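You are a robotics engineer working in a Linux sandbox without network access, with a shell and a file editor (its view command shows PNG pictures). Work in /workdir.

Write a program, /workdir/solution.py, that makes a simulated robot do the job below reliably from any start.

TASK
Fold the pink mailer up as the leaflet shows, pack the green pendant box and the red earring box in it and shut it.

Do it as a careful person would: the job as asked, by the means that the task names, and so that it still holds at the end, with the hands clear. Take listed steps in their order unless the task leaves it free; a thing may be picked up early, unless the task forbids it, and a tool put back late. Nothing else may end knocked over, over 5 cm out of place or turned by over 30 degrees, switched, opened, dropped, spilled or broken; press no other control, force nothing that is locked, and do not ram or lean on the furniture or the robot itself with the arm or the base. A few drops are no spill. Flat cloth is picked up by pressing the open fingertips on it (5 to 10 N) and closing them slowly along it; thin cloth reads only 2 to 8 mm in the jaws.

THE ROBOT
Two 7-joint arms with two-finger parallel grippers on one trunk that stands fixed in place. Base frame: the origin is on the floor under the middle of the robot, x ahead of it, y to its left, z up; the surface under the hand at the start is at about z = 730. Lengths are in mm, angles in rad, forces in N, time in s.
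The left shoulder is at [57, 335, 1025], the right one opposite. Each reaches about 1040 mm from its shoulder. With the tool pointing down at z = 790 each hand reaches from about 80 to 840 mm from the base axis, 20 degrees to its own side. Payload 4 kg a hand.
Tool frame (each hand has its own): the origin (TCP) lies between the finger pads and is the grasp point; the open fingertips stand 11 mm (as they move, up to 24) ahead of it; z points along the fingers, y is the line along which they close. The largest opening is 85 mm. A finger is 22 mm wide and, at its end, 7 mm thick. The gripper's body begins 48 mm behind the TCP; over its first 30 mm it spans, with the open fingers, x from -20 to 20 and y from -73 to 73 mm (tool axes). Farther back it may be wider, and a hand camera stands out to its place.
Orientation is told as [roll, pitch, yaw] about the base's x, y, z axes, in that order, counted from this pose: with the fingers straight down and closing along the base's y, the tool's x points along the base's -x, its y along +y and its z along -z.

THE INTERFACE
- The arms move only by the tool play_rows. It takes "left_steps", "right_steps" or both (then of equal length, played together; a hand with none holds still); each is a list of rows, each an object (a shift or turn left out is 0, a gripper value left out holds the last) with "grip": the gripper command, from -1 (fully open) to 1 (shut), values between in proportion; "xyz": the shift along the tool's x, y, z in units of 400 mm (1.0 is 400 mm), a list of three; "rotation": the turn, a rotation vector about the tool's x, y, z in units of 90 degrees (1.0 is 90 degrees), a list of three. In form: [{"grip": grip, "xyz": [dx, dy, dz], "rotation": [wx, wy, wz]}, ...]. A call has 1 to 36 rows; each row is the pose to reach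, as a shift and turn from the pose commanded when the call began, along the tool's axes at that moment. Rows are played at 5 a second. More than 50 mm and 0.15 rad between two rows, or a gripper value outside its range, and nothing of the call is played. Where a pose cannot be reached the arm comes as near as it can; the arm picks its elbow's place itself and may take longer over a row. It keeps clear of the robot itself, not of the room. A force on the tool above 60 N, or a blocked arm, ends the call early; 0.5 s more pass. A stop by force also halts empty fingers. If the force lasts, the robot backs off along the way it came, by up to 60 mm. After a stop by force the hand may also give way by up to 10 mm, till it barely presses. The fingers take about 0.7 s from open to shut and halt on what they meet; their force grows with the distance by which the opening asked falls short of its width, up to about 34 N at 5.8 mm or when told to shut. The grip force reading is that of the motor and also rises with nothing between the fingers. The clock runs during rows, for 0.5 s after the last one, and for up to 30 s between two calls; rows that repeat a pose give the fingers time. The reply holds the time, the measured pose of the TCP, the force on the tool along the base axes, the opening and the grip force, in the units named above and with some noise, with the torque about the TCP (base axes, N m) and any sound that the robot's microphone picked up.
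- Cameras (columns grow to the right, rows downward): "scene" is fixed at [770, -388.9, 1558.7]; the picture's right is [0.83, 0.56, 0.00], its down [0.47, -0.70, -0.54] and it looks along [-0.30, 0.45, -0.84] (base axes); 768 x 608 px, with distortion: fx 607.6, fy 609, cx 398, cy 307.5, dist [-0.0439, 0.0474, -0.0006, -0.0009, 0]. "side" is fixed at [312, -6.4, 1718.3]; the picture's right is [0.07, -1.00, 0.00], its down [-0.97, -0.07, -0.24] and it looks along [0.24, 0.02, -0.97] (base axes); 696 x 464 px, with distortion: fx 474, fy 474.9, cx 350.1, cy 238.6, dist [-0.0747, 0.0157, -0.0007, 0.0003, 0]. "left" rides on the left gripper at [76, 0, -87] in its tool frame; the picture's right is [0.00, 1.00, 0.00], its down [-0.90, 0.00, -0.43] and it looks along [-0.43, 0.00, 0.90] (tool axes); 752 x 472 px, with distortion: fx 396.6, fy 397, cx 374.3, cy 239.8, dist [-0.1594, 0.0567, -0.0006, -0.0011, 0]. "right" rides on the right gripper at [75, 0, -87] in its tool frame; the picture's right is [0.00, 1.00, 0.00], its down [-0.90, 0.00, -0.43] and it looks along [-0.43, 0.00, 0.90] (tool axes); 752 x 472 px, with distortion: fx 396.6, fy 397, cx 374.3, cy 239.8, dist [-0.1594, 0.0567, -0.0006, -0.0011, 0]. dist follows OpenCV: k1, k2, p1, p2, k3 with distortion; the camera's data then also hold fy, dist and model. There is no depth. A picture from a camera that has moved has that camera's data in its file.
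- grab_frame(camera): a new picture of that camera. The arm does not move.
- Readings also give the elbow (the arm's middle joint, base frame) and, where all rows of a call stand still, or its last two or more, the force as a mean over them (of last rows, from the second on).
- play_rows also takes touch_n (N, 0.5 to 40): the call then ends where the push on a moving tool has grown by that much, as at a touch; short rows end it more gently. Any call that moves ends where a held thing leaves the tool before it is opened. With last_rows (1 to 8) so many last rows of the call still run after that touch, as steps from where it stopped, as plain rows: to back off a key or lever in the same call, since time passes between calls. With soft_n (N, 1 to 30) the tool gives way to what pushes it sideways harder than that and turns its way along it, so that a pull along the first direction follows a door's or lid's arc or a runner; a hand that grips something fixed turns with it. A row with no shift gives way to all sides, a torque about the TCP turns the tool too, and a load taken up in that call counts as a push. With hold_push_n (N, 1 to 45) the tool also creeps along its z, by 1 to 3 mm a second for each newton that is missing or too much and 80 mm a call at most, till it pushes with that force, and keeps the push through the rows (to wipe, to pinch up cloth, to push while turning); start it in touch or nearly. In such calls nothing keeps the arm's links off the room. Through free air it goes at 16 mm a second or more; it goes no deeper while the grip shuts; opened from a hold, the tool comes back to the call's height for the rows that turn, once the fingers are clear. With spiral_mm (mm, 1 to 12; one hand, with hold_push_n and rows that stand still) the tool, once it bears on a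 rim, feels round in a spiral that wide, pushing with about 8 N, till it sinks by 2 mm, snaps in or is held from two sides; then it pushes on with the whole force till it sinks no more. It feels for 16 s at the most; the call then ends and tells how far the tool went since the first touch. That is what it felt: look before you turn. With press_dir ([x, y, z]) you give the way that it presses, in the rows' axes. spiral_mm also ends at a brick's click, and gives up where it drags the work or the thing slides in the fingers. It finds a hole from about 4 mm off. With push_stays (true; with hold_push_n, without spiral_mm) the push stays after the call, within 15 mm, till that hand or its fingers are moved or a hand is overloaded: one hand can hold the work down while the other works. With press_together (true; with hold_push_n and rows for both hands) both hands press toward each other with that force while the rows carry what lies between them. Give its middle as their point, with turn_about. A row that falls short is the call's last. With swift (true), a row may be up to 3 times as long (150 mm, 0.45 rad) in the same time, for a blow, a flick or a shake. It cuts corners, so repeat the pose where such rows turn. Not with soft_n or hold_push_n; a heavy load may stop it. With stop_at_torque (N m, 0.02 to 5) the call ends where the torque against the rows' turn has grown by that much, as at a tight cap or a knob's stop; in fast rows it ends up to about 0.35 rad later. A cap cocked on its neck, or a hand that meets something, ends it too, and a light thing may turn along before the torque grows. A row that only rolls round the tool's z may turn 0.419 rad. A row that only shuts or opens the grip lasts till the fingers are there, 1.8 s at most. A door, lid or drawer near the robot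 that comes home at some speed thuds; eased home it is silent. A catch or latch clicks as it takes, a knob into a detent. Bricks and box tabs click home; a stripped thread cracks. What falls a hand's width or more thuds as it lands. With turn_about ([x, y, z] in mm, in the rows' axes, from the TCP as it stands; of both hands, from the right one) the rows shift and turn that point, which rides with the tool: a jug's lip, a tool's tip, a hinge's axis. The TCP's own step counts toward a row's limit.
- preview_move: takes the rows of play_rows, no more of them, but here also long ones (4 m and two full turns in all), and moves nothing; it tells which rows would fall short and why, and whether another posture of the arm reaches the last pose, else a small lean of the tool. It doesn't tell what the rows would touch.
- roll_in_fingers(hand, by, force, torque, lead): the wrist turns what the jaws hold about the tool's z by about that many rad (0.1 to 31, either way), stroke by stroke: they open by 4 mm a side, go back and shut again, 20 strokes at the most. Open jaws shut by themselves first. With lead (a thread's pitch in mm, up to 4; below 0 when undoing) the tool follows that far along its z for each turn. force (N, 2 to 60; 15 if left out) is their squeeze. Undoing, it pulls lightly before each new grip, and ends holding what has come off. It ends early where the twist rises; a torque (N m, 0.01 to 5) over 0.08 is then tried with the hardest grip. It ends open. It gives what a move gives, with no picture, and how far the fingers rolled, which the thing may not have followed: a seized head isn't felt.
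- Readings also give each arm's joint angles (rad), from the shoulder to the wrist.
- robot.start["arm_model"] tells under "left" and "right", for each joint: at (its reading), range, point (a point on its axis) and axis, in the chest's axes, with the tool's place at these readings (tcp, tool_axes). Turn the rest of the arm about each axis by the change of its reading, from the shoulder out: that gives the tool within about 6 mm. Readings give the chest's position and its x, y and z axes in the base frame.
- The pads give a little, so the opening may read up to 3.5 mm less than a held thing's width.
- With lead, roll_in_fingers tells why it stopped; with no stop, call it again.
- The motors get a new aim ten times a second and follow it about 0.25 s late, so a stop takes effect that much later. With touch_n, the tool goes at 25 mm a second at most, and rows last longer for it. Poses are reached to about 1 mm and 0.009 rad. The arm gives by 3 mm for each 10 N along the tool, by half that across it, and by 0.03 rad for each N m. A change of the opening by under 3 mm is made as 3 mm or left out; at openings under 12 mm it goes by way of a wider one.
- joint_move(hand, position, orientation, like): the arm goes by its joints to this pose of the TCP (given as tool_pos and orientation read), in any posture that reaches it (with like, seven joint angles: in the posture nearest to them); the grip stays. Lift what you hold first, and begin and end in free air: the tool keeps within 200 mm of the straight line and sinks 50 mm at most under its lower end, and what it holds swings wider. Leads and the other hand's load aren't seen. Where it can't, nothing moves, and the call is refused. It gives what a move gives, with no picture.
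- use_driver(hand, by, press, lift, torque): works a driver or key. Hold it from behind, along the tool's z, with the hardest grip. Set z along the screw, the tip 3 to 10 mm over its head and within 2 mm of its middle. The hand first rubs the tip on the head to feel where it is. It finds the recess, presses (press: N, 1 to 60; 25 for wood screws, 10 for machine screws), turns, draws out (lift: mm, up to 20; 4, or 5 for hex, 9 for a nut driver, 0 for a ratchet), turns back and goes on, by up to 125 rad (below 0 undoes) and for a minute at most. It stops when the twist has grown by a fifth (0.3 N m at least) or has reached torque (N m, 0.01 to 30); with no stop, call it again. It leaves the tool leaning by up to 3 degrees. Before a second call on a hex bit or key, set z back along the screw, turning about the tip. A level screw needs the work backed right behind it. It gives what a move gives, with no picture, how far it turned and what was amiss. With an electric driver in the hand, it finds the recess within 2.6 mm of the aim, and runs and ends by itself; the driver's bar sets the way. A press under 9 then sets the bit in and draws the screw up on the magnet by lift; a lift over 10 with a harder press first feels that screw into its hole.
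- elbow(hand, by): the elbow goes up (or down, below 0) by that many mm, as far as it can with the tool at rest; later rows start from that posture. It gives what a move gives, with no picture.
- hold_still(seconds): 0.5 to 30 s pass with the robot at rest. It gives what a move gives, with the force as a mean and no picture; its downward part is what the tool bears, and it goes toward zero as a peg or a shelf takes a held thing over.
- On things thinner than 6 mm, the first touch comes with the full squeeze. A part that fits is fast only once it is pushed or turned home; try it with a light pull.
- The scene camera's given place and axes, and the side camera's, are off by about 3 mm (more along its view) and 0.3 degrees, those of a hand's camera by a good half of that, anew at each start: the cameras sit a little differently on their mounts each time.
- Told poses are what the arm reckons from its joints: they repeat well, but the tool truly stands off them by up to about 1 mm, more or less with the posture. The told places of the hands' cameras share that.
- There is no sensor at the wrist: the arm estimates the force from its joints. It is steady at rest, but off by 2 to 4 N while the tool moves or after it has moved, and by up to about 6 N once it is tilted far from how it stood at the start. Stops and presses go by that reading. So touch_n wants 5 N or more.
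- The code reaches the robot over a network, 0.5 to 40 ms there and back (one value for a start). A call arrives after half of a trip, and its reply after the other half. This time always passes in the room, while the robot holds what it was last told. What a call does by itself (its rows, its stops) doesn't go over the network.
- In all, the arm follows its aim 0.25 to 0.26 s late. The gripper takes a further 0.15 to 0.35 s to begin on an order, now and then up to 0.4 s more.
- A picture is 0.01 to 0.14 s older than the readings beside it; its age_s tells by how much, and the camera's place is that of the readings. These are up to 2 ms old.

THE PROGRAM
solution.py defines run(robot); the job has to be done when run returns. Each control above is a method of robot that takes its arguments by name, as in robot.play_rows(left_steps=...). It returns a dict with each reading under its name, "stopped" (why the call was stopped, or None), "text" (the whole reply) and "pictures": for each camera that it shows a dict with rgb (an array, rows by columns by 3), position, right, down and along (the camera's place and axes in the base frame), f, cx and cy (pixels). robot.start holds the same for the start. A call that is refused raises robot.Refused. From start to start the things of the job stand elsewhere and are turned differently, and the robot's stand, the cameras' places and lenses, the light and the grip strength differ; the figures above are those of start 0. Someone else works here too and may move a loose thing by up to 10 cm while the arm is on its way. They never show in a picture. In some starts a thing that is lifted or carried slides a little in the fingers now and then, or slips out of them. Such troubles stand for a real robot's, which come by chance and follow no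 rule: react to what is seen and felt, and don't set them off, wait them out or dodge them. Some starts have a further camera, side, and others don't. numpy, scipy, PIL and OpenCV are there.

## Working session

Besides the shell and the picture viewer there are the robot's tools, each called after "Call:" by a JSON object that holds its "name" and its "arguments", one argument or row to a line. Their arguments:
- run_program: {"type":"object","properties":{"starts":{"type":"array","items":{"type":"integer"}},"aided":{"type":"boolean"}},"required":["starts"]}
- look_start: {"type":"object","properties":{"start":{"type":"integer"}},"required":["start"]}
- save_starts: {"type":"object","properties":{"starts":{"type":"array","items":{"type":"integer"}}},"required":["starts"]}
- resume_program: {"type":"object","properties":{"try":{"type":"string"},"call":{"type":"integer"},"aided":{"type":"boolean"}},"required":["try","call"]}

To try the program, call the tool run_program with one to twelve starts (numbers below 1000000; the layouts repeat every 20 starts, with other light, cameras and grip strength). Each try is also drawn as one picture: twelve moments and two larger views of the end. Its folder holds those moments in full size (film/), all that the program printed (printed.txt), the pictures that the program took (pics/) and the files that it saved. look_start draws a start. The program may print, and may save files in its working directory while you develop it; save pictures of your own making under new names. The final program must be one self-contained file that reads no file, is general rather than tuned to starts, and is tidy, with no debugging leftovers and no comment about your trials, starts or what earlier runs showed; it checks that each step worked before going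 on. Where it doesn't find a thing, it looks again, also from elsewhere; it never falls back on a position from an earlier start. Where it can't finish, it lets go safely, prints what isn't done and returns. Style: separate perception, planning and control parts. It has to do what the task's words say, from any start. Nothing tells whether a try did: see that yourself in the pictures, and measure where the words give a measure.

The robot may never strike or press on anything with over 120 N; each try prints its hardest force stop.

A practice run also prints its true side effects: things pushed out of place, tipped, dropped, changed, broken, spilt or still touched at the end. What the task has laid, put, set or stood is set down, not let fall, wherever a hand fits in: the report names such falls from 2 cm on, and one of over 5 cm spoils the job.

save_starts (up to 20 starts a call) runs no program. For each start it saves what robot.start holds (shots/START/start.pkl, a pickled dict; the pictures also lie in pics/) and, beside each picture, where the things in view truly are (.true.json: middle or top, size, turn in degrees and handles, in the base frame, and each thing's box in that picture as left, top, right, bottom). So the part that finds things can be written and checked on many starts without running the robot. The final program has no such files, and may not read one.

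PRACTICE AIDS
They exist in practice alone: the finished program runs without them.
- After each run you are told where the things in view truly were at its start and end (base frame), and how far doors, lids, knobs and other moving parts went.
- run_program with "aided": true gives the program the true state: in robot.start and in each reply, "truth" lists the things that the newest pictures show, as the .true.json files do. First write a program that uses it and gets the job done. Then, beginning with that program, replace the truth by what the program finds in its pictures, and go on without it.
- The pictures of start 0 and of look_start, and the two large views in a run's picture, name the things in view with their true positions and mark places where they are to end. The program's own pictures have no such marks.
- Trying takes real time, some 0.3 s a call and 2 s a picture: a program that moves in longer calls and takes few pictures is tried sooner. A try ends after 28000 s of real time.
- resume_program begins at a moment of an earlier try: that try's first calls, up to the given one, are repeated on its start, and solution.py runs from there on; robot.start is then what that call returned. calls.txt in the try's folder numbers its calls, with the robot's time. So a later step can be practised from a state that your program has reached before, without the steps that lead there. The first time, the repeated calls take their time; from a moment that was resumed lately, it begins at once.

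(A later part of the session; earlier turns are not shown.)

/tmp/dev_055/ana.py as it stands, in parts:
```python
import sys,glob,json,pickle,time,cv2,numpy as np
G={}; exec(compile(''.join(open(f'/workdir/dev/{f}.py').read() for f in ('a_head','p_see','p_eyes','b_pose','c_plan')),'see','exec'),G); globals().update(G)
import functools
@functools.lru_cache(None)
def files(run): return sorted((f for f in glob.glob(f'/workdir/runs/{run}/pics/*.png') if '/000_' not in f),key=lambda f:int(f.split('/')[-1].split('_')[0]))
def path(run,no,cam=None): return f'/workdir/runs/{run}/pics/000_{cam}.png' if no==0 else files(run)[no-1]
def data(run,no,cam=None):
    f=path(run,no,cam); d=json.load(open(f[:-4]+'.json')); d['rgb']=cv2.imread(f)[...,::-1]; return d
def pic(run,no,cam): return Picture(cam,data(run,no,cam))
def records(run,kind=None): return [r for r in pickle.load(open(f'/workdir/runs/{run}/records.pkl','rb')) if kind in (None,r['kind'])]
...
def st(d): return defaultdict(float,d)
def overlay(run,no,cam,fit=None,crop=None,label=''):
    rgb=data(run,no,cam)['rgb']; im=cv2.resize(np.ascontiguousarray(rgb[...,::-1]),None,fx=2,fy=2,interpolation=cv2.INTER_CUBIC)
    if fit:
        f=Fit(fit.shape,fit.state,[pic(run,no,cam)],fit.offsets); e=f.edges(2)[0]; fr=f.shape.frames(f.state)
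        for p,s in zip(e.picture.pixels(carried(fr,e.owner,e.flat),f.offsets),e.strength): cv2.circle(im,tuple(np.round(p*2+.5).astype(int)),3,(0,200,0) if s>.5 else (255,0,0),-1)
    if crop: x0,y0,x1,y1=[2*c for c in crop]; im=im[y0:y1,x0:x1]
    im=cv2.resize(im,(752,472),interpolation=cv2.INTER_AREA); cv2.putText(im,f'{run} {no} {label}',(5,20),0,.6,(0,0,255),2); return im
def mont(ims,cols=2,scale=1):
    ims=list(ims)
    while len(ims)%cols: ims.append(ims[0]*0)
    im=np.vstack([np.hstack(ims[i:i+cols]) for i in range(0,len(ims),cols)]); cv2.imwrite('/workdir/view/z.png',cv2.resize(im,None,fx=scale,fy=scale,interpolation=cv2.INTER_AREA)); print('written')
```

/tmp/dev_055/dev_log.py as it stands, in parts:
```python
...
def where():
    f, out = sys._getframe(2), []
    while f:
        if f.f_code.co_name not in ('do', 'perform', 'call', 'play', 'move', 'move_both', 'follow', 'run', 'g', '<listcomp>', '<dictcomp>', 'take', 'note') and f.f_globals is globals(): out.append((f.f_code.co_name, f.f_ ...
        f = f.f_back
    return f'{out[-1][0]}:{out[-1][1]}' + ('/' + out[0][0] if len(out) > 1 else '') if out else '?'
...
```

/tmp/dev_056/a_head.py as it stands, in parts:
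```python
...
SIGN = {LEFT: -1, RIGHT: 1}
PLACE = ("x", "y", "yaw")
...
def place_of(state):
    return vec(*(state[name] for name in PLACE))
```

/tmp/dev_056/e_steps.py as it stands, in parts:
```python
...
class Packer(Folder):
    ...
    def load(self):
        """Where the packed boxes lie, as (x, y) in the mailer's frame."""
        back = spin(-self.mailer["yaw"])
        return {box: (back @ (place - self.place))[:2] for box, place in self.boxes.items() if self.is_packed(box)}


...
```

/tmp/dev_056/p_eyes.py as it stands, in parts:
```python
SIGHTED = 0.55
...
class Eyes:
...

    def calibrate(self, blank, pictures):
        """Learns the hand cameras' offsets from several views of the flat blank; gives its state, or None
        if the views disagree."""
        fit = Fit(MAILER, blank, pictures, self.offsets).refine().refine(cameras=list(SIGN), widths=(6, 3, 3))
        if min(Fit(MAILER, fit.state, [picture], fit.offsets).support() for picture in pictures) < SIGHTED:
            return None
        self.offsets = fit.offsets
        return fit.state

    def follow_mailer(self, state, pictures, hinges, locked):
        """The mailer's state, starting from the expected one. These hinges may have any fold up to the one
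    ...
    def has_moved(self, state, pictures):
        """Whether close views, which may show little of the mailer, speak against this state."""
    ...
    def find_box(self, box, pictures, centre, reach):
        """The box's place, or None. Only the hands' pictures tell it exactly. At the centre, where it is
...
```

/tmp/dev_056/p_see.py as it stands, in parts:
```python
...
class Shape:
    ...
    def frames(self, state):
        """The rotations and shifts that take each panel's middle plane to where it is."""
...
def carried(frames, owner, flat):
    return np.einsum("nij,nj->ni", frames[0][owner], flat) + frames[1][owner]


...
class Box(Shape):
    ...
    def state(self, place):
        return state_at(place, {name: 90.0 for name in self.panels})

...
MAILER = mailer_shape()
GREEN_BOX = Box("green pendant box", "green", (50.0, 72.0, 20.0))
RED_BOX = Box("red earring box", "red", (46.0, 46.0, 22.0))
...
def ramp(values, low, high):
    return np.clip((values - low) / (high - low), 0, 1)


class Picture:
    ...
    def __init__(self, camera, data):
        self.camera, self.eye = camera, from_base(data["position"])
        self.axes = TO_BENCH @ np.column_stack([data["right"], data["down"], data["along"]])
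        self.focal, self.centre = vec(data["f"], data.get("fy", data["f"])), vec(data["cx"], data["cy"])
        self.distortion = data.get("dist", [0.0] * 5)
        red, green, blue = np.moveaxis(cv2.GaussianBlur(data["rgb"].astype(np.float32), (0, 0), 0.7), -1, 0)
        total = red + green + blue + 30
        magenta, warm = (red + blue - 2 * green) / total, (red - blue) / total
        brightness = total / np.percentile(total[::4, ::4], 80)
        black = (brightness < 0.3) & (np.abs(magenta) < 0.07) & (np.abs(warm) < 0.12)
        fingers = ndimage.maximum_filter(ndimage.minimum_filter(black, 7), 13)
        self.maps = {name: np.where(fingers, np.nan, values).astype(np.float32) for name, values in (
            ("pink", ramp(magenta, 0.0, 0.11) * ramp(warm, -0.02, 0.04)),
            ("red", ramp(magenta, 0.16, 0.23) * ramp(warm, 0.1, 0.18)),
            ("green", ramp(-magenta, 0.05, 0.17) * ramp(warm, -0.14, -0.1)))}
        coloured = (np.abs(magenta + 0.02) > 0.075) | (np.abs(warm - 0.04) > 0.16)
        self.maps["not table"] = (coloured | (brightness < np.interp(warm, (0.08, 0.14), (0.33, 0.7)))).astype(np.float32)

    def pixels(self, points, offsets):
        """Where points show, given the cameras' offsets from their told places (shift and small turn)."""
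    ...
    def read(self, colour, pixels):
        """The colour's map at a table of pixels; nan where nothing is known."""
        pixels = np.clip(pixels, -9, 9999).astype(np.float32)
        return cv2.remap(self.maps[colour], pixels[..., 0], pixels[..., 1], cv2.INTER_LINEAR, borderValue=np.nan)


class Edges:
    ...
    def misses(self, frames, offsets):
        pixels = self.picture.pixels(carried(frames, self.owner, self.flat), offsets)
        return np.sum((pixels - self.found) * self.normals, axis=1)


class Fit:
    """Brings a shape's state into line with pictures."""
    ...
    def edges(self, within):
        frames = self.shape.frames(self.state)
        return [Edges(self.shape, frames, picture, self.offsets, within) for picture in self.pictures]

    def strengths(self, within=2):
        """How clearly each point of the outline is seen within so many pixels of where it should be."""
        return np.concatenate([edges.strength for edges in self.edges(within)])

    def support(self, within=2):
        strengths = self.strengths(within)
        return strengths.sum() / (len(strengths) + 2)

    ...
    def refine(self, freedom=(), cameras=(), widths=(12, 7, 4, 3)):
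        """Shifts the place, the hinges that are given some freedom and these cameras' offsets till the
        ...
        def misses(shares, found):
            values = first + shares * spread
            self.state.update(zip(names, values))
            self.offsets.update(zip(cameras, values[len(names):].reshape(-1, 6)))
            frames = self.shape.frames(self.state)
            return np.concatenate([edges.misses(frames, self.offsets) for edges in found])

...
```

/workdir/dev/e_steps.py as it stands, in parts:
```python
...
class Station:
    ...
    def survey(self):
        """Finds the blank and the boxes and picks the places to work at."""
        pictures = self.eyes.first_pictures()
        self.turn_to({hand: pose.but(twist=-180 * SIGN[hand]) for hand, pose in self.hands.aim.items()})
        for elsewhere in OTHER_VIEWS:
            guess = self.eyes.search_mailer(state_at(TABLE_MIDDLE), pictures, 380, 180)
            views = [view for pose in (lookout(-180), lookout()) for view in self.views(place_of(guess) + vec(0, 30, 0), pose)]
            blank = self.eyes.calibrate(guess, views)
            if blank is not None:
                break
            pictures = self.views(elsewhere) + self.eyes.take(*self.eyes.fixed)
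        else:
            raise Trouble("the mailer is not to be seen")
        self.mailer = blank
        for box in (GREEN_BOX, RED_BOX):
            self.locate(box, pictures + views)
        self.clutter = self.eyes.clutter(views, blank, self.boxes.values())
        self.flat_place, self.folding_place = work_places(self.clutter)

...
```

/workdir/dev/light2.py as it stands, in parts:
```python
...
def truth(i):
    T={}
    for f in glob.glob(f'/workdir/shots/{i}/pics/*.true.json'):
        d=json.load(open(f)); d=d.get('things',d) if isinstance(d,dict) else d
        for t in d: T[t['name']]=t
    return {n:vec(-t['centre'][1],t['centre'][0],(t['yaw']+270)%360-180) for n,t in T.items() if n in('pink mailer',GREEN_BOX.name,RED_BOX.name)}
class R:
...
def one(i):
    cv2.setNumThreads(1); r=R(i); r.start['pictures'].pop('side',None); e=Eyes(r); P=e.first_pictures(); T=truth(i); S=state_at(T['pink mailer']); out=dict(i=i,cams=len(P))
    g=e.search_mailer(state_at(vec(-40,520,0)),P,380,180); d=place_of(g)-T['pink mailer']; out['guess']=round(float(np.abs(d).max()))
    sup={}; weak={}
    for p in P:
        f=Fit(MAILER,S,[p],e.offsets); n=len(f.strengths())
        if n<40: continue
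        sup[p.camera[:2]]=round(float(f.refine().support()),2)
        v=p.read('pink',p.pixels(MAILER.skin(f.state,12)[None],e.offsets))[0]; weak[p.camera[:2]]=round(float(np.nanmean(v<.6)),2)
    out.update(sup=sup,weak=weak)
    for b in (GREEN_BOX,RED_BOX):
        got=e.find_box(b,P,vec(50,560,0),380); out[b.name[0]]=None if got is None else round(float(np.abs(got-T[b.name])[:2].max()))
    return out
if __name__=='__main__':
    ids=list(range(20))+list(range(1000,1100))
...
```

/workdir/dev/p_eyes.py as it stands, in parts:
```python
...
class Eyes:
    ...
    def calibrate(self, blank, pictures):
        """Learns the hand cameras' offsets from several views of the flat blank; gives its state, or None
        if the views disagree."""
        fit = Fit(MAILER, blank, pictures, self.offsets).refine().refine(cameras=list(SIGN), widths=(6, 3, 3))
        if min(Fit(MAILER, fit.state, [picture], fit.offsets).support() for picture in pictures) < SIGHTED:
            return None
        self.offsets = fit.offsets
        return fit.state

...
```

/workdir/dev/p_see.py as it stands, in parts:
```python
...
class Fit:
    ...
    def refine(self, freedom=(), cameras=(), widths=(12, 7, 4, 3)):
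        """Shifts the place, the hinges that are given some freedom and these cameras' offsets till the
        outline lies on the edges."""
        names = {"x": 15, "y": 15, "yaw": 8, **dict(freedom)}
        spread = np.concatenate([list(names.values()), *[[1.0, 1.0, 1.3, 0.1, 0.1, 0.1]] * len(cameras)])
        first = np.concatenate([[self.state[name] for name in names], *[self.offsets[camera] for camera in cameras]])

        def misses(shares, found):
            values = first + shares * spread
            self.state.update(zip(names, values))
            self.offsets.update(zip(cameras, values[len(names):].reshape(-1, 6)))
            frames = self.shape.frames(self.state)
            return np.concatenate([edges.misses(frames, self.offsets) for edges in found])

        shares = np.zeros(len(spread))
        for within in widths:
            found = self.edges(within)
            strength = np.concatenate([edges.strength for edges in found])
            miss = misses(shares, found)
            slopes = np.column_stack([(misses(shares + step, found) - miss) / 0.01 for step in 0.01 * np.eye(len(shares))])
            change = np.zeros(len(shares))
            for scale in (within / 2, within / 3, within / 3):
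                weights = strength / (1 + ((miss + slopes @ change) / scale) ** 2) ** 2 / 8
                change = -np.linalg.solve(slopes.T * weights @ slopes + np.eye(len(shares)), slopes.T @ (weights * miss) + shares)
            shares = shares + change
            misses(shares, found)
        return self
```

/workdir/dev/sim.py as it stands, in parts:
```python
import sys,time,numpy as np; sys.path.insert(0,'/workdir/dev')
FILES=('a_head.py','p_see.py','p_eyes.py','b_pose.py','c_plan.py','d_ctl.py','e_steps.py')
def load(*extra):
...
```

```bash
cd /workdir/dev; cat > /tmp/cal_all.py <<'E'
import sys,os; sys.path.insert(0,'/workdir/dev')
from ana import *
from multiprocessing import Pool
np.set_printoptions(precision=1,suppress=True,linewidth=200)
src=''.join(open(f'/workdir/dev/{f}.py').read() for f in ('a_head','p_see','p_eyes','b_pose','c_plan'))
H={}; exec(src.replace('[1.0, 1.0, 1.3, 0.1, 0.1, 0.1]','[3,3,6,.3,.3,.3]'),H)
def one(run):
    cv2.setNumThreads(1)
    R=records(run,'calibrate')
    if not R or len(R[0]['pics'])!=4: return None
    r=R[0]; P=[pic(run,*p) for p in r['pics']]
    f=H['Fit'](MAILER,st(r['state']),P,defaultdict(lambda:np.zeros(6))).refine()
    for k in range(3): f.refine(cameras=list(SIGN),widths=(12,9,7,4,3))
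    return run,dict(f.offsets),place_of(f.state)-place_of(st(r['truth'])),[round(float(Fit(MAILER,f.state,[p],f.offsets).support()),2) for p in P]
if __name__=='__main__':
    runs={}
    for f in sorted(glob.glob('/workdir/runs/*/records.pkl')):
        run=f.split('/')[3]
        if os.path.exists(f'/workdir/runs/{run}/pics') and int(run[:3])>=45: runs[run.split('start')[1]]=run
    with Pool(6) as p: O=[o for o in p.map(one,list(runs.values()),1) if o]
    pickle.dump(O,open('/tmp/cal_all.pkl','wb'))
    A=np.array([o[1][c] for o in O for c in SIGN]); print(len(O),'mean',np.round(A.mean(0),2).tolist(),'sd',np.round(A.std(0),2).tolist())
    print(np.sort(A[:,2]))
    for o in O:
        if min(o[3])<.93: print(o[0],*o[1].values(),o[2],o[3])
E
timeout 570 python3 /tmp/cal_all.py
```

```text
53 mean [-0.12, 0.95, -3.61, 0.04, -0.03, -0.06] sd [1.21, 1.41, 2.18, 0.14, 0.13, 0.27]
[-9.2 -7.4 -7.1 -6.8 -6.5 -6.4 -6.4 -6.4 -6.4 -6.4 -6.3 -6.2 -6.2 -6.  -6.  -6.  -5.7 -5.6 -5.6 -5.6 -5.6 -5.5 -5.5 -5.5 -5.4 -5.3 -5.2 -5.2 -5.1 -5.1 -5.  -4.9 -4.9 -4.9 -4.8 -4.7 -4.6 -4.6 -4.6
 -4.5 -4.5 -4.5 -4.4 -4.4 -4.3 -4.2 -4.2 -4.2 -4.1 -4.  -3.9 -3.9 -3.9 -3.9 -3.9 -3.9 -3.7 -3.7 -3.6 -3.6 -3.6 -3.6 -3.5 -3.4 -3.4 -3.3 -3.1 -3.  -2.9 -2.9 -2.7 -2.6 -2.6 -2.6 -2.5 -2.4 -2.4 -2.4
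 -2.3 -2.2 -2.  -1.9 -1.8 -1.6 -1.5 -1.4 -1.3 -1.3 -1.2 -1.2 -1.1 -1.  -0.9 -0.9 -0.7 -0.6 -0.6 -0.3  0.   0.4  0.4  0.5  0.5  0.9  1.3  2.3]
048_start4 [ 0.  -3.5 -6.3 -0.2 -0.4  0.4] [-1.7  2.7 -2.4  0.2 -0.2  0.3] [-0.1  1.2  0.5] [0.84, 0.99, 0.99, 0.99]
049_start2 [ 0.6  2.1 -4.1  0.1 -0.2 -0. ] [-0.5  1.2 -2.  -0.1  0.2 -0.2] [ 0.5 -0.   0. ] [0.8, 0.85, 0.94, 0.95]
052_start19 [-0.7  0.6 -3.3  0.2  0.  -0.3] [ 0.1 -0.5 -5.6  0.1 -0.1 -0. ] [1.6 1.5 0.3] [0.56, 0.85, 0.85, 0.82]
061_start85 [ 1.1  1.2 -5.2 -0.   0.   0. ] [ 0.2  1.8 -9.2 -0.1 -0.1 -0.2] [-0.3 -0.4  0.1] [0.93, 0.9, 0.98, 0.99]
061_start91 [-0.6  1.1  0.4  0.  -0.1 -0.2] [ 1.1  5.8 -7.4 -0.3  0.3  0.3] [-1.3 -0.8  0.1] [0.97, 0.13, 0.99, 0.99]
```

```bash
cd /workdir/dev; python3 - <<'E'
import json,glob,collections
C=collections.Counter()
for f in glob.glob('/workdir/shots/*/pics/000_right.json')+glob.glob('/workdir/shots/*/pics/000_left.json'):
    d=json.load(open(f)); C[(d['f'],d.get('fy'),d['cx'],d['cy'],tuple(d.get('dist',[])))]+=1
print(len(C),C.most_common(4))
C=collections.Counter()
for f in glob.glob('/workdir/shots/*/pics/000_scene.json'):
    d=json.load(open(f)); C[(d['f'],d.get('fy'),d['cx'],d['cy'],tuple(d.get('dist',[])))]+=1
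print(len(C),C.most_common(3))
import sys; sys.path.insert(0,'/workdir/dev')
from ana import *
for no in (2,4,10,12):
    print(no,open(path('061_start91',no)[:-4]+'.json').read().replace('\n','').replace('  ','')[:400])
E
```

```text
1 [((396.6, 397.0, 374.3, 239.8, (-0.1594, 0.0567, -0.0006, -0.0011, 0)), 240)]
73 [((792.1, 793.9, 398.0, 307.5, (-0.0439, 0.0474, -0.0006, -0.0009, 0)), 46), ((661.6, 663.1, 398.0, 307.5, (-0.0439, 0.0474, -0.0006, -0.0009, 0)), 2), ((704.5, 706.1, 398.0, 307.5, (-0.0439, 0.0474, -0.0006, -0.0009, 0)), 2)]
2 {"position": [428.6, -116.5, 1112.3], "right": [0.0002, -0.8995, -0.437], "down": [-0.9098, -0.1816, 0.3732], "along": [-0.4151, 0.3975, -0.8184], "f": 396.6, "cx": 374.3, "cy": 239.8, "fy": 397.0, "dist": [-0.1594, 0.0567, -0.0006, -0.0011, 0], "model": "radial", "age_s": 0.042}
4 {"position": [289.0, -82.3, 1126.7], "right": [0.4948, 0.7763, 0.3907], "down": [0.7757, -0.5972, 0.204], "along": [0.3916, 0.2021, -0.8977], "f": 396.6, "cx": 374.3, "cy": 239.8, "fy": 397.0, "dist": [-0.1594, 0.0567, -0.0006, -0.0011, 0], "model": "radial", "age_s": 0.03}
10 {"position": [428.7, -116.8, 1112.6], "right": [0.0046, -0.8977, -0.4406], "down": [-0.911, -0.1855, 0.3685], "along": [-0.4125, 0.3996, -0.8186], "f": 396.6, "cx": 374.3, "cy": 239.8, "fy": 397.0, "dist": [-0.1594, 0.0567, -0.0006, -0.0011, 0], "model": "radial", "age_s": 0.029}
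12 {"position": [288.9, -82.9, 1126.1], "right": [0.495, 0.7748, 0.3932], "down": [0.7766, -0.5974, 0.1997], "along": [0.3897, 0.2066, -0.8975], "f": 396.6, "cx": 374.3, "cy": 239.8, "fy": 397.0, "dist": [-0.1594, 0.0567, -0.0006, -0.0011, 0], "model": "radial", "age_s": 0.035}
```

```bash
cd /workdir/dev; cat > /tmp/cal_int.py <<'E'
import sys,os; sys.path.insert(0,'/workdir/dev')
from ana import *
from multiprocessing import Pool
from scipy.optimize import least_squares
np.set_printoptions(precision=2,suppress=True,linewidth=200)
def fit(run,spread,verbose=False):
    R=records(run,'calibrate')
    if not R or len(R[0]['pics'])!=4: return None
    r=R[0]; P=[pic(run,*p) for p in r['pics']]; base=[(p.focal.copy(),p.centre.copy(),list(p.distortion)) for p in P]
    f=Fit(MAILER,st(r['state']),P,defaultdict(lambda:np.zeros(6))).refine(); p0=place_of(f.state); n=len(spread)
    def setp(v):
        f.state.update(zip(PLACE,p0+v[:3]*(15,15,8))); C=dict(zip(SIGN,v[3:].reshape(2,n)*spread))
        for c in SIGN: f.offsets[c]=C[c][:6]
        for p,(fo,ce,di) in zip(P,base):
            c=C[p.camera]; p.focal=fo*(1+c[7]/100); p.centre=ce+c[8:10]; p.distortion=[di[0]+c[10]/100]+di[1:]
        return C
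    v=np.zeros(3+2*n)
    for w in (14,12,9,7,5,4,3):
        setp(v); E=f.edges(w)
        def res(v):
            C=setp(v); fr=MAILER.frames(f.state)
            m=np.concatenate([(e.misses(fr,f.offsets)+C[e.picture.camera][6])*np.sqrt(e.strength) for e in E]); s=w/3
            return np.concatenate([np.sign(m)*s*np.sqrt(np.log1p((m/s)**2))/1.5,v])
        v=least_squares(res,v,method='lm',max_nfev=4*len(v)).x
    C=setp(v); fr=MAILER.frames(f.state); rms=[float(np.median(np.abs(e.misses(fr,f.offsets)+C[e.picture.camera][6]))) for e in f.edges(8)]
    return run,C,place_of(f.state)-place_of(st(r['truth'])),np.array(rms)
S={'pose':[2,2,4,.25,.25,.25,1e-6,1e-6,1e-6,1e-6,1e-6],'bloom':[2,2,4,.25,.25,.25,1,1e-6,1e-6,1e-6,1e-6],'f':[2,2,4,.25,.25,.25,1,1,1e-6,1e-6,1e-6],'all':[2,2,4,.25,.25,.25,1,1,3,3,1]}
def one(a): cv2.setNumThreads(1); return fit(a[0],np.array(S[a[1]]))
if __name__=='__main__':
    for k in S:
        o=one(('061_start91',k)); print(k,*o[1].values(),o[2],o[3])
    runs=[o[0] for o in pickle.load(open('/tmp/cal_all.pkl','rb'))][::2]
    with Pool(6) as p:
        for k in ('bloom','all'):
            O=p.map(one,[(r,k) for r in runs],1); A=np.array([o[1][c] for o in O for c in SIGN])
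            print(k,'mean',A.mean(0),'\n   sd',A.std(0),'res',np.mean([o[3] for o in O],0),np.max([o[3] for o in O],0),'place sd',np.std([o[2] for o in O],0),np.mean([o[2] for o in O],0))
E
timeout 570 python3 /tmp/cal_int.py
```

```text
pose [-0.58  0.72  0.68 -0.02 -0.09 -0.19  0.    0.    0.   -0.    0.  ] [-0.12  5.1  -6.68 -0.41  0.39  0.34  0.    0.    0.    0.   -0.  ] [-1.39 -0.83  0.07] [0.49 8.   0.34 0.42]
bloom [-0.64  2.39 12.76  0.53  0.18 -0.76  3.17  0.    0.    0.   -0.  ] [ 0.25  1.41 -7.2  -0.37  0.06 -0.58  0.98  0.    0.    0.   -0.  ] [-4.54  3.82 -0.82] [1.84 0.65 1.59 0.58]
f [-0.61  2.13  7.17  0.46  0.15 -0.7   3.27 -1.3   0.    0.    0.  ] [ 0.27  1.67  0.51 -0.36 -0.01 -0.5   0.81  2.05  0.    0.   -0.  ] [-4.07  3.98 -0.65] [1.6  0.55 1.66 0.47]
all [-1.5   3.    8.17  0.37 -0.04 -0.7   3.27 -1.13  2.1  -1.7   0.31] [ 1.25 -0.02  0.81 -0.06  0.12 -0.51  0.81  2.08 -1.68  3.58 -0.19] [-4.26  3.83 -0.72] [1.87 0.51 1.49 0.51]
bloom mean [-0.19  0.61 -2.93  0.04 -0.04 -0.04  0.23  0.    0.   -0.   -0.  ] 
   sd [0.91 1.17 2.87 0.14 0.14 0.31 0.5  0.   0.   0.   0.  ] res [0.53 0.49 0.45 0.41] [1.84 0.72 1.59 0.58] place sd [1.17 1.24 0.44] [-0.39  0.16  0.14]
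all mean [-0.05  0.65 -2.09  0.04 -0.01 -0.04  0.19  0.37 -0.36 -0.07 -0.44] 
   sd [1.01 1.33 2.65 0.08 0.1  0.3  0.49 0.56 1.01 0.94 0.44] res [0.5  0.47 0.42 0.4 ] [1.87 0.75 1.49 0.55] place sd [1.11 1.25 0.43] [-0.38  0.14  0.14]
```

```bash
cd /workdir/dev; nproc; cat > evc.py <<'E'
"""re-calibrates with a variant of the source and re-evaluates the recorded looks: evc.py variant"""
import sys,os; sys.path.insert(0,'/workdir/dev')
from ana import *
from multiprocessing import Pool
src=''.join(open(f'/workdir/dev/{f}.py').read() for f in ('a_head','p_see','p_eyes','b_pose','c_plan'))
V={'A':[], 'B':[('[1.0, 1.0, 1.3, 0.1, 0.1, 0.1]','[1.5, 1.5, 3.0, 0.15, 0.15, 0.25]'),('widths=(6, 3, 3))','widths=(12, 9, 7, 4, 3))')],
   'C':[('[1.0, 1.0, 1.3, 0.1, 0.1, 0.1]','[2.5, 2.5, 5.0, 0.2, 0.2, 0.3]'),('widths=(6, 3, 3))','widths=(12, 9, 7, 4, 3))')]}
v=sys.argv[1]
for a,b in V.get(v,[]): assert a in src; src=src.replace(a,b)
if v in V: src=src.replace('.support() for picture in pictures) < SIGHTED','.support() for picture in pictures) < 0')
H={}; exec(src,H)
class Rb: start={'pictures':{}}
def one(run):
    cv2.setNumThreads(1); out=[]; e=H['Eyes'](Rb); R=records(run); r=R[0]
    assert r['kind']=='calibrate'
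    P=[pic(run,*p) for p in r['pics']]; g=e.calibrate(st(r['state']),P)
    if g is None: return [(run,0,'none')]
    out.append((run,0,'cal',place_of(g)-place_of(st(r['truth'])),[[Fit(MAILER,g,[p],e.offsets).support(w) for p in P] for w in (2,4,6)],dict(e.offsets)))
    for r in R:
        if r['kind']=='calibrate': continue
        if r['kind']=='box' and len(r['pics'])!=1: continue
        P=[pic(run,*p) for p in r['pics']]; T=st(r['truth'])
        if r['kind']=='box':
            b=GREEN_BOX if 'green' in r['box'] else RED_BOX; g=e.find_box(H['GREEN_BOX' if b is GREEN_BOX else 'RED_BOX'],P,r['centre'],r['reach'])
            out.append((run,r['n'],'box',None if g is None else (g-r['boxes'][b.name])[:2])); continue
        if r['kind']=='moved': out.append((run,r['n'],'moved',e.has_moved(st(r['state']),P),np.abs(place_of(st(r['state']))-place_of(T)).max())); continue
        g=e.follow_mailer(st(r['state']),P,r['hinges'],r['locked'])
        if g is None: out.append((run,r['n'],'none')); continue
        out.append((run,r['n'],'follow',place_of(g)-place_of(T),Fit(MAILER,g,P,e.offsets).support(),{h:g[h]-T[h] for h in r['hinges']}))
    return out
if __name__=='__main__':
    runs=[o[0] for o in pickle.load(open('/tmp/cal_all.pkl','rb'))]
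    with Pool(6) as p: O=sum(p.map(one,runs,1),[])
    pickle.dump(O,open(f'/tmp/evc_{v}.pkl','wb'))
E
cat > evcs.py <<'E'
import sys,pickle,numpy as np
np.set_printoptions(precision=2,suppress=True,linewidth=200)
for v in sys.argv[1:]:
    O=pickle.load(open(f'/tmp/evc_{v}.pkl','rb')); K=lambda k:[o for o in O if o[2]==k]
    E=np.array([o[3] for o in K('follow')]); S=np.array([o[4] for o in K('follow')]); Hh=np.array([e for o in K('follow') for h,e in o[5].items() if 'inner' not in h])
    print(v,'none',len(K('none')),'n',len(E),'place mean',E.mean(0),'sd',E.std(0),'p99',np.percentile(np.abs(E),99,axis=0),'sup',np.percentile(S,[0,1,5,50]))
    print('  hinge med %.2f'%np.median(np.abs(Hh)),'>6:',(np.abs(Hh)>6).sum(),'>10:',(np.abs(Hh)>10).sum(),'of',len(Hh),' false moved',sum(o[3] and o[4]<4 for o in K('moved')),'missed',sum((not o[3]) and o[4]>9 for o in K('moved')))
    B=np.array([o[3] for o in K('box') if o[3] is not None]); B=B[np.abs(B).max(1)<20]; print('  box',len(B),'of',len(K('box')),B.mean(0),B.std(0),np.abs(B).max(0))
    C=np.array([np.min(o[4],axis=1) for o in K('cal')]); print('  cal min sup w2/4/6',*[np.sort(c)[:4] for c in C.T],'place',np.std([o[3] for o in K('cal')],0))
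E
export OMP_NUM_THREADS=1 OPENBLAS_NUM_THREADS=1; for v in A B C; do python3 evc.py $v; python3 evcs.py $v; done
```

```text
2
Still running in the background as job /tmp/bash_jobs.1000/7d920adf2070 (pid 14387).multiprocessing.pool.RemoteTraceback: 
"""
Traceback (most recent call last):
  File "/workdir/dev/evc.py", line 27, in one
    g=e.follow_mailer(st(r['state']),P,r['hinges'],r['locked'])
                                                   ~^^^^^^^^^^
KeyError: 'locked'
"""

The above exception was the direct cause of the following exception:

Traceback (most recent call last):
  File "/workdir/dev/evc.py", line 33, in <module>
    with Pool(6) as p: O=sum(p.map(one,runs,1),[])
                             ~~~~~^^^^^^^^^^^^
KeyError: 'locked'
Traceback (most recent call last):
  File "/workdir/dev/evcs.py", line 4, in <module>
    O=pickle.load(open(f'/tmp/evc_{v}.pkl','rb')); K=lambda k:[o for o in O if o[2]==k]
                  ~~~~^^^^^^^^^^^^^^^^^^^^^^^^^^
FileNotFoundError: [Errno 2] No such file or directory: '/tmp/evc_A.pkl'
multiprocessing.pool.RemoteTraceback: 
"""
Traceback (most recent call last):
  File "/workdir/dev/evc.py", line 27, in one
    g=e.follow_mailer(st(r['state']),P,r['hinges'],r['locked'])
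                                                   ~^^^^^^^^^^
KeyError: 'locked'
"""

The above exception was the direct cause of the following exception:

Traceback (most recent call last):
  File "/workdir/dev/evc.py", line 33, in <module>
    with Pool(6) as p: O=sum(p.map(one,runs,1),[])
                             ~~~~~^^^^^^^^^^^^
KeyError: 'locked'
Traceback (most recent call last):
  File "/workdir/dev/evcs.py", line 4, in <module>
    O=pickle.load(open(f'/tmp/evc_{v}.pkl','rb')); K=lambda k:[o for o in O if o[2]==k]
                  ~~~~^^^^^^^^^^^^^^^^^^^^^^^^^^
FileNotFoundError: [Errno 2] No such file or directory: '/tmp/evc_B.pkl'
```

```bash
kill -- -$(cat /tmp/bash_jobs.1000/7d920adf2070/pid); cd /workdir/dev; python3 - <<'E'
s=open('evc.py').read()
s=s.replace("    with Pool(6) as p:","    runs=[r for r in runs if all('locked' in q for q in records(r,'follow'))]; print(len(runs),'runs')\n    with Pool(2) as p:")
open('evc.py','w').write(s)
E
export OMP_NUM_THREADS=1 OPENBLAS_NUM_THREADS=1; (for v in A B C; do python3 evc.py $v; python3 evcs.py $v; done) > /tmp/evc.txt 2>&1 &
sleep 570; cat /tmp/evc.txt
```

```text
44 runs
A none 0 n 690 place mean [0.5  0.51 0.24] sd [4.67 7.63 2.58] p99 [37.1  57.75 20.57] sup [0.64 0.69 0.79 0.96]
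  hinge med 1.03 >6: 29 >10: 16 of 762  false moved 3 missed 22
  box 302 of 305 [0.32 0.85] [1.05 1.28] [3.83 6.05]
  cal min sup w2/4/6 [0.38 0.55 0.77 0.86] [0.57 0.61 0.88 0.9 ] [0.59 0.84 0.9  0.95] place [0.96 1.14 0.26]
44 runs
B none 0 n 690 place mean [0.56 0.55 0.25] sd [4.69 7.64 2.58] p99 [37.4  57.91 20.5 ] sup [0.65 0.71 0.8  0.96]
  hinge med 0.88 >6: 23 >10: 16 of 762  false moved 3 missed 21
  box 301 of 305 [0.28 0.97] [1.06 1.31] [3.72 6.4 ]
  cal min sup w2/4/6 [0.41 0.56 0.9  0.91] [0.58 0.6  0.92 0.96] [0.59 0.8  0.93 0.96] place [0.89 1.1  0.29]
44 runs
```

```bash
cd /workdir/dev; sleep 120; cat /tmp/evc.txt | tail -4; python3 - <<'E'
import pickle,numpy as np,collections
O=pickle.load(open('/tmp/evc_A.pkl','rb'))
print(collections.Counter(o[0] for o in O if o[2]=='follow' and np.abs(o[3]).max()>6))
print(collections.Counter(o[0] for o in O if o[2]=='moved' and (not o[3]) and o[4]>9))
print([(o[0],o[1]) for o in O if o[2]=='moved' and (o[3]) and o[4]<4])
print([(o[0],np.round(o[4],2).tolist()) for o in O if o[2]=='cal' and min(o[4][0])<.8])
E
```

```text
C none 0 n 690 place mean [0.58 0.53 0.25] sd [4.71 7.65 2.57] p99 [37.53 57.95 20.46] sup [0.65 0.71 0.83 0.96]
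  hinge med 0.90 >6: 24 >10: 16 of 762  false moved 2 missed 20
  box 302 of 305 [0.26 0.88] [1.15 1.32] [4.27 6.35]
  cal min sup w2/4/6 [0.39 0.56 0.9  0.93] [0.54 0.58 0.92 0.96] [0.59 0.75 0.93 0.96] place [0.9 1.1 0.3]
Counter({'050_start39': 12})
Counter({'050_start39': 22})
[('061_start91', 133), ('061_start91', 143), ('061_start91', 391)]
[('052_start19', [[0.550000011920929, 0.8399999737739563, 0.8500000238418579, 0.7699999809265137], [0.5699999928474426, 0.8899999856948853, 0.8600000143051147, 0.800000011920929], [0.5899999737739563, 0.8999999761581421, 0.8600000143051147, 0.8100000023841858]]), ('054_start57', [[0.9800000190734863, 0.7699999809265137, 0.9900000095367432, 0.9800000190734863], [0.9900000095367432, 0.8999999761581421, 0.9900000095367432, 0.9900000095367432], [0.9900000095367432, 0.949999988079071, 0.9900000095367432, 0.9900000095367432]]), ('061_start91', [[0.9800000190734863, 0.5, 0.9900000095367432, 0.3799999952316284], [0.9800000190734863, 0.6499999761581421, 0.9900000095367432, 0.6100000143051147], [0.9800000190734863, 0.8399999737739563, 0.9900000095367432, 0.9300000071525574]])]
```

```bash
cd /workdir/dev; sed -i "s/O=pickle.load(open(f'\/tmp\/evc_{v}.pkl','rb'));/O=[o for o in pickle.load(open(f'\/tmp\/evc_{v}.pkl','rb')) if o[0]!='050_start39'];/" evcs.py; python3 evcs.py A B C; python3 - <<'E'
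import pickle,numpy as np
O=pickle.load(open('/tmp/light2.pkl','rb'))
W=sorted(((max(o['weak'].values()),o['i'],o['weak'],o['sup']) for o in O),reverse=True)
for w in W[:8]: print(w[1:])
import sys; sys.path.insert(0,'/workdir/dev')
from ana import *
run='052_start19'
r=records(run,'calibrate')[0]; P=[pic(run,*p) for p in r['pics']]
f=Fit(MAILER,st(r['truth']),P,defaultdict(lambda:np.zeros(6))).refine().refine(cameras=list(SIGN))
mont([overlay(run,*p,f) for p in r['pics']],2,.8)
E
```

```text
A none 0 n 671 place mean [-0.06 -0.43 -0.07] sd [1.11 1.35 0.36] p99 [2.84 3.28 0.87] sup [0.64 0.68 0.79 0.96]
  hinge med 1.01 >6: 14 >10: 3 of 744  false moved 3 missed 0
  box 296 of 297 [0.32 0.85] [1.06 1.29] [3.83 6.05]
  cal min sup w2/4/6 [0.38 0.55 0.77 0.86] [0.57 0.61 0.88 0.9 ] [0.59 0.84 0.9  0.95] place [0.94 1.14 0.27]
B none 0 n 671 place mean [-0.01 -0.4  -0.07] sd [1.11 1.28 0.36] p99 [3.02 3.08 1.02] sup [0.65 0.7  0.8  0.96]
  hinge med 0.86 >6: 8 >10: 3 of 744  false moved 3 missed 0
  box 295 of 297 [0.28 0.97] [1.07 1.32] [3.72 6.4 ]
  cal min sup w2/4/6 [0.41 0.56 0.9  0.91] [0.58 0.6  0.92 0.96] [0.59 0.8  0.93 0.96] place [0.87 1.1  0.29]
C none 0 n 671 place mean [ 0.01 -0.42 -0.06] sd [1.17 1.29 0.38] p99 [3.18 3.17 1.06] sup [0.65 0.7  0.82 0.96]
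  hinge med 0.85 >6: 9 >10: 3 of 744  false moved 2 missed 0
  box 296 of 297 [0.26 0.88] [1.16 1.33] [4.27 6.35]
  cal min sup w2/4/6 [0.39 0.56 0.9  0.93] [0.54 0.58 0.92 0.96] [0.59 0.75 0.93 0.96] place [0.88 1.11 0.31]
(19, {'sc': 0.37, 'le': 0.05}, {'sc': 0.69, 'le': 0.96})
(1043, {'sc': 0.31, 'ri': 0.01, 'le': 0.18}, {'sc': 0.97, 'ri': 0.97, 'le': 0.95})
(6, {'sc': 0.15, 'ri': 0.0, 'le': 0.0}, {'sc': 0.69, 'ri': 0.91, 'le': 0.93})
(1006, {'sc': 0.09, 'ri': 0.0, 'le': 0.0}, {'sc': 0.83, 'ri': 0.98, 'le': 0.99})
(1066, {'sc': 0.07, 'ri': 0.0, 'le': 0.0}, {'sc': 0.88, 'ri': 0.97, 'le': 0.99})
(1002, {'sc': 0.02, 'ri': 0.07, 'le': 0.0}, {'sc': 0.98, 'ri': 0.93, 'le': 0.97})
(1081, {'sc': 0.06, 'ri': 0.0, 'le': 0.0}, {'sc': 0.86, 'ri': 0.94, 'le': 0.99})
(1027, {'sc': 0.03, 'ri': 0.0, 'le': 0.06}, {'sc': 0.96, 'ri': 0.97, 'le': 0.95})
written
```

View /workdir/view/z.png

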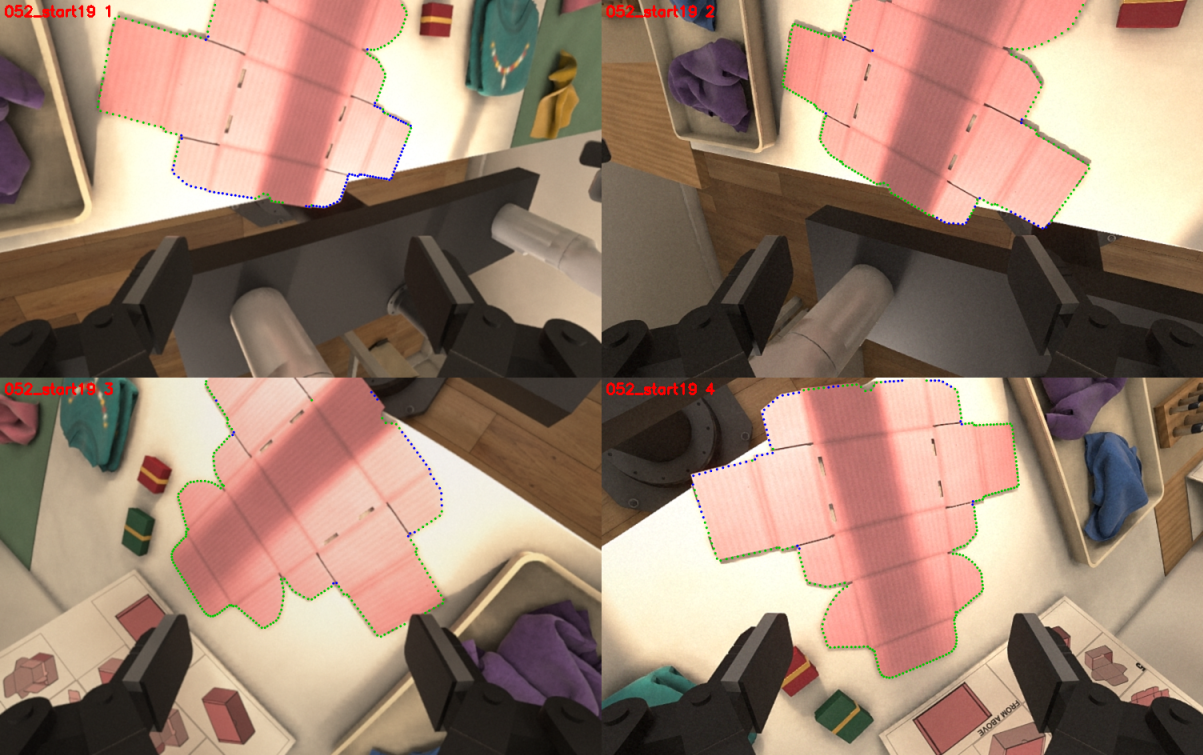

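```bash
cd /workdir/dev; python3 - <<'E'
import sys; sys.path.insert(0,'/workdir/dev')
from ana import *
np.set_printoptions(linewidth=200)
run='052_start19'
r=records(run,'calibrate')[0]; P=[pic(run,*p) for p in r['pics']]
f=Fit(MAILER,st(r['truth']),P,defaultdict(lambda:np.zeros(6))).refine().refine(cameras=list(SIGN))
fr=MAILER.frames(f.state)
for e,no in zip(f.edges(2),r['pics']):
    rgb=data(run,*no)['rgb']; px=e.picture.pixels(carried(fr,e.owner,e.flat),f.offsets); idx=np.where(e.strength<.4)[0]
    for i in idx[::max(1,len(idx)//5)]:
        g=lambda k:rgb[int(round(np.clip(px[i,1]+k*e.normals[i,1],0,471))),int(round(np.clip(px[i,0]+k*e.normals[i,0],0,751)))].tolist()
        print(no[0],px[i].round(),g(-5),g(5),round(float(e.strength[i]),2))
E
```

```text
1 [382. 257.] [207, 120, 113] [35, 23, 18] 0.0
1 [238. 232.] [255, 227, 208] [255, 255, 242] 0.0
1 [408. 258.] [255, 232, 215] [41, 20, 13] 0.0
1 [443. 219.] [255, 239, 224] [255, 254, 244] 0.0
1 [483. 223.] [252, 230, 214] [133, 95, 63] 0.0
1 [497. 149.] [255, 213, 194] [255, 243, 221] 0.33
2 [338.  63.] [255, 172, 158] [127, 80, 68] 0.0
2 [428. 277.] [254, 201, 182] [88, 61, 40] 0.0
2 [455. 278.] [249, 202, 184] [93, 65, 43] 0.0
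2 [524. 153.] [255, 177, 163] [150, 103, 89] 0.38
2 [534. 276.] [254, 200, 185] [76, 64, 59] 0.0
2 [559. 279.] [250, 195, 178] [43, 24, 19] 0.0
3 [471.  27.] [175, 104, 98] [27, 17, 13] 0.0
3 [525.  98.] [243, 209, 191] [242, 236, 225] 0.1
3 [506.  73.] [241, 206, 188] [242, 237, 227] 0.13
3 [549. 138.] [245, 212, 192] [243, 239, 222] 0.1
3 [416. 257.] [237, 178, 163] [179, 140, 124] 0.0
4 [295.  10.] [194, 120, 116] [97, 63, 42] 0.27
4 [421.   3.] [255, 215, 196] [255, 255, 242] 0.14
4 [226.  22.] [254, 225, 208] [145, 104, 74] 0.0
4 [209.  78.] [255, 224, 208] [121, 93, 73] 0.09
4 [158. 110.] [251, 217, 205] [63, 43, 35] 0.0
4 [127. 174.] [254, 208, 193] [250, 250, 233] 0.34
```

```bash
cd /workdir/dev; python3 - <<'E'
s=open('p_see.py').read()
s=s.replace('[1.0, 1.0, 1.3, 0.1, 0.1, 0.1]','[1.5, 1.5, 3.0, 0.15, 0.15, 0.25]')
s=s.replace('''        self.maps = {name''','''        full_pink = np.interp(total, (580, 710), (0.11, 0.035))
        self.maps = {name''')
s=s.replace('("pink", ramp(magenta, 0.0, 0.11) * ramp','("pink", ramp(magenta, 0.0, full_pink) * ramp')
open('p_see.py','w').write(s)
s=open('p_eyes.py').read()
old=s[s.index('    def calibrate'):s.index('        self.offsets = fit.offsets')]
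new='''    def calibrate(self, blank, pictures):
        """Learns the hand cameras' offsets from pairs of their views of the flat blank; gives its state, or
        None if a pair doesn't show it there."""
        fit = Fit(MAILER, blank, pictures, self.offsets).refine().refine(cameras=list(SIGN), widths=(12, 9, 7, 4, 3))
        if min(Fit(MAILER, fit.state, pair, fit.offsets).support(4) for pair in zip(pictures[::2], pictures[1::2])) < SIGHTED:
            return None
'''
open('p_eyes.py','w').write(s.replace(old,new))
E
export OMP_NUM_THREADS=1 OPENBLAS_NUM_THREADS=1; python3 evc.py D; python3 evcs.py B D
```

```text
44 runs
B none 0 n 671 place mean [-0.01 -0.4  -0.07] sd [1.11 1.28 0.36] p99 [3.02 3.08 1.02] sup [0.65 0.7  0.8  0.96]
  hinge med 0.86 >6: 8 >10: 3 of 744  false moved 3 missed 0
  box 295 of 297 [0.28 0.97] [1.07 1.32] [3.72 6.4 ]
  cal min sup w2/4/6 [0.41 0.56 0.9  0.91] [0.58 0.6  0.92 0.96] [0.59 0.8  0.93 0.96] place [0.87 1.1  0.29]
D none 0 n 671 place mean [ 0.02 -0.46 -0.06] sd [1.12 1.26 0.36] p99 [3.07 3.08 0.91] sup [0.68 0.72 0.82 0.96]
  hinge med 0.88 >6: 8 >10: 3 of 744  false moved 3 missed 0
  box 295 of 297 [0.26 0.96] [1.07 1.31] [3.73 6.96]
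  cal min sup w2/4/6 [0.41 0.78 0.91 0.95] [0.59 0.81 0.95 0.96] [0.8  0.82 0.95 0.96] place [0.85 1.08 0.29]
```

```bash
cd /workdir/dev; cat > /tmp/v91f.py <<'E'
import sys; sys.path.insert(0,'/workdir/dev')
from ana import *
np.set_printoptions(precision=1,suppress=True,linewidth=200)
for run in sys.argv[1:]:
  print(run)
  o=defaultdict(lambda:np.zeros(6)); n=0
  for r in records(run):
    if r['kind']=='box' and len(r['pics'])==1:
        b=GREEN_BOX if 'green' in r['box'] else RED_BOX; P=[pic(run,*p) for p in r['pics']]
        f=Fit(b,b.state(r['boxes'][b.name]),P,o).refine(widths=(24,12,7,5)); print('  box',P[0].eye,place_of(f.state)-r['boxes'][b.name])
  for r in records(run,'calibrate')[:1]+records(run,'moved')[:8]:
        P=[pic(run,*p) for p in r['pics']]; T=st(r['truth']); out=''
        for p in P:
            f=Fit(MAILER,T,[p],o)
            if len(f.strengths())>40: f.refine(widths=(16,12,7,4)); out+=f' {p.camera[0]} eye{p.eye.round()} {place_of(f.state)-place_of(T)} {f.support():.2f}'
        print(' ',r['kind'][:3],out)
E
python3 /tmp/v91f.py 061_start91
```

```text
061_start91
  box [122.3 336.  189.1] [ 1.9  4.2 -1.2]
  box [115.8 424.1 133. ] [ 0.9  3.5 -0.5]
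  box [136.  429.4 188.4] [ 1.1  4.1 -0.6]
  box [132.4 510.7 132.3] [-0.1  3.1 -0.3]
  box [158.6 476.1 187.5] [ 2.3  1.3 -0.1]
  box [156.5 557.1 131.7] [-0.3  1.8 -0. ]
  box [249.1 429.7 189.2] [ 2.   1.2 -0.4]
  box [244.3 514.1 134.8] [0.2 2.3 0.4]
  cal  l eye[-224.  428.  382.] [-2.6 -1.6  0.3] 0.97 r eye[116. 429. 382.] [-0.5  0.8 -0.1] 0.60 l eye[-191.  288.  395.] [-0.1  1.   0.2] 0.99 r eye[ 82. 289. 397.] [ 1.1  8.5 -0.4] 0.74
  mov  l eye[-318.  340.  383.] [-1.   1.3  0.1] 0.98 r eye[  1. 465. 147.] [-7.4 -0.2 -0.2] 0.54
  mov  l eye[-318.  340.  383.] [-0.8  1.2  0.1] 0.98 r eye[  2. 465.  92.] [-9.  -1.8 -0.4] 0.65
  mov  l eye[-185.  462.  146.] [-1.7 -2.2  0.1] 0.79 r eye[-36. 338. 172.] [-1.1 -2.9 -0.4] 0.53
  mov  l eye[-187.  459.   90.] [-9.  -8.3  1.2] 0.74 r eye[-35. 337. 173.] [-3.3 -4.  -0.7] 0.61
  mov  l eye[ 46. 334. 215.] [-2.  -0.2  0.4] 0.96 r eye[204. 342. 383.] [ 2.4  6.4 -0.1] 0.91
  mov  l eye[ 35. 353. 143.] [-2.2  3.   1.7] 0.80 r eye[204. 342. 383.] [ 0.1  7.5 -0.4] 0.90
  mov  l eye[-23. 294. 144.] [1.1 2.8 1.1] 0.72 r eye[ 37. 651.  97.] [-3.3  2.3  2.5] 0.46
  mov  l eye[-47. 376. 196.] [-1.4 -4.2  0.3] 0.95 r eye[186. 416. 117.] [-2.3  2.7 -0.3] 0.32
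```

```bash
cd /workdir/dev; cat > /tmp/v91g.py <<'E'
import sys; sys.path.insert(0,'/workdir/dev')
from ana import *
from scipy.optimize import least_squares
np.set_printoptions(precision=2,suppress=True,linewidth=200)
run='061_start91'; o=defaultdict(lambda:np.zeros(6)); r=records(run,'calibrate')[0]; P=[pic(run,*p) for p in r['pics']]
f=Fit(MAILER,st(r['state']),P[::2],o).refine().refine(cameras=['left']); S=f.state; print(place_of(S)-place_of(st(r['truth'])))
P=P[1::2]; base=[(p.focal.copy(),p.centre.copy(),list(p.distortion)) for p in P]; e6=1e-6
for name,spread in (('pose',[8,8,12,1.5,1.5,1.5]+[e6]*7),('pose+f',[8,8,12,1.5,1.5,1.5,3]+[e6]*6),('lens',[2,2,3,.2,.2,.2,3,10,10,5,e6,e6,e6]),('world',[2,2,3,.2,.2,.2]+[e6]*4+[6,6,6])):
    spread=np.array(spread); f=Fit(MAILER,S,P,o); eyes=[p.eye.copy() for p in P]
    def setp(v):
        c=v*spread; f.offsets['right']=c[:6]
        for p,(fo,ce,di),ey in zip(P,base,eyes): p.focal=fo*(1+c[6]/100); p.centre=ce+c[7:9]; p.distortion=[di[0]+c[9]/100]+di[1:]; p.eye=ey+c[10:]
        return c
    v=np.zeros(len(spread)); fr=MAILER.frames(S)
    for w in (16,14,12,9,7,5,4):
        setp(v); E=f.edges(w)
        def res(v):
            setp(v); m=np.concatenate([e.misses(fr,f.offsets)*np.sqrt(e.strength) for e in E]); s=w/2
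            return np.concatenate([np.sign(m)*s*np.sqrt(np.log1p((m/s)**2))/1.5,v])
        v=least_squares(res,v,method='lm',max_nfev=6*len(v)).x
    c=setp(v); print(name,c,[round(float(np.mean(np.minimum(np.abs(e.misses(fr,f.offsets)),5))),2) for e in f.edges(8)]); setp(0*v)
E
python3 /tmp/v91g.py
```

```text
[-1.13 -0.77  0.21]
pose [ -5.66 -13.4   -6.47  -2.61   1.07  -0.73   0.     0.     0.     0.     0.     0.     0.  ] [3.93, 1.57]
pose+f [  6.36 -12.39  21.6   -2.37  -0.45  -0.93   7.43   0.     0.     0.    -0.     0.     0.  ] [3.58, 1.72]
lens [ 1.75 -6.8   6.02  0.06  0.1  -0.24  3.63  0.04 13.27 -2.14  0.    0.    0.  ] [4.16, 1.09]
world [-1.33  0.47 -1.78 -0.17 -0.15  0.45 -0.    0.   -0.   -0.   -0.39 -5.48 -9.11] [0.84, 0.61]
```

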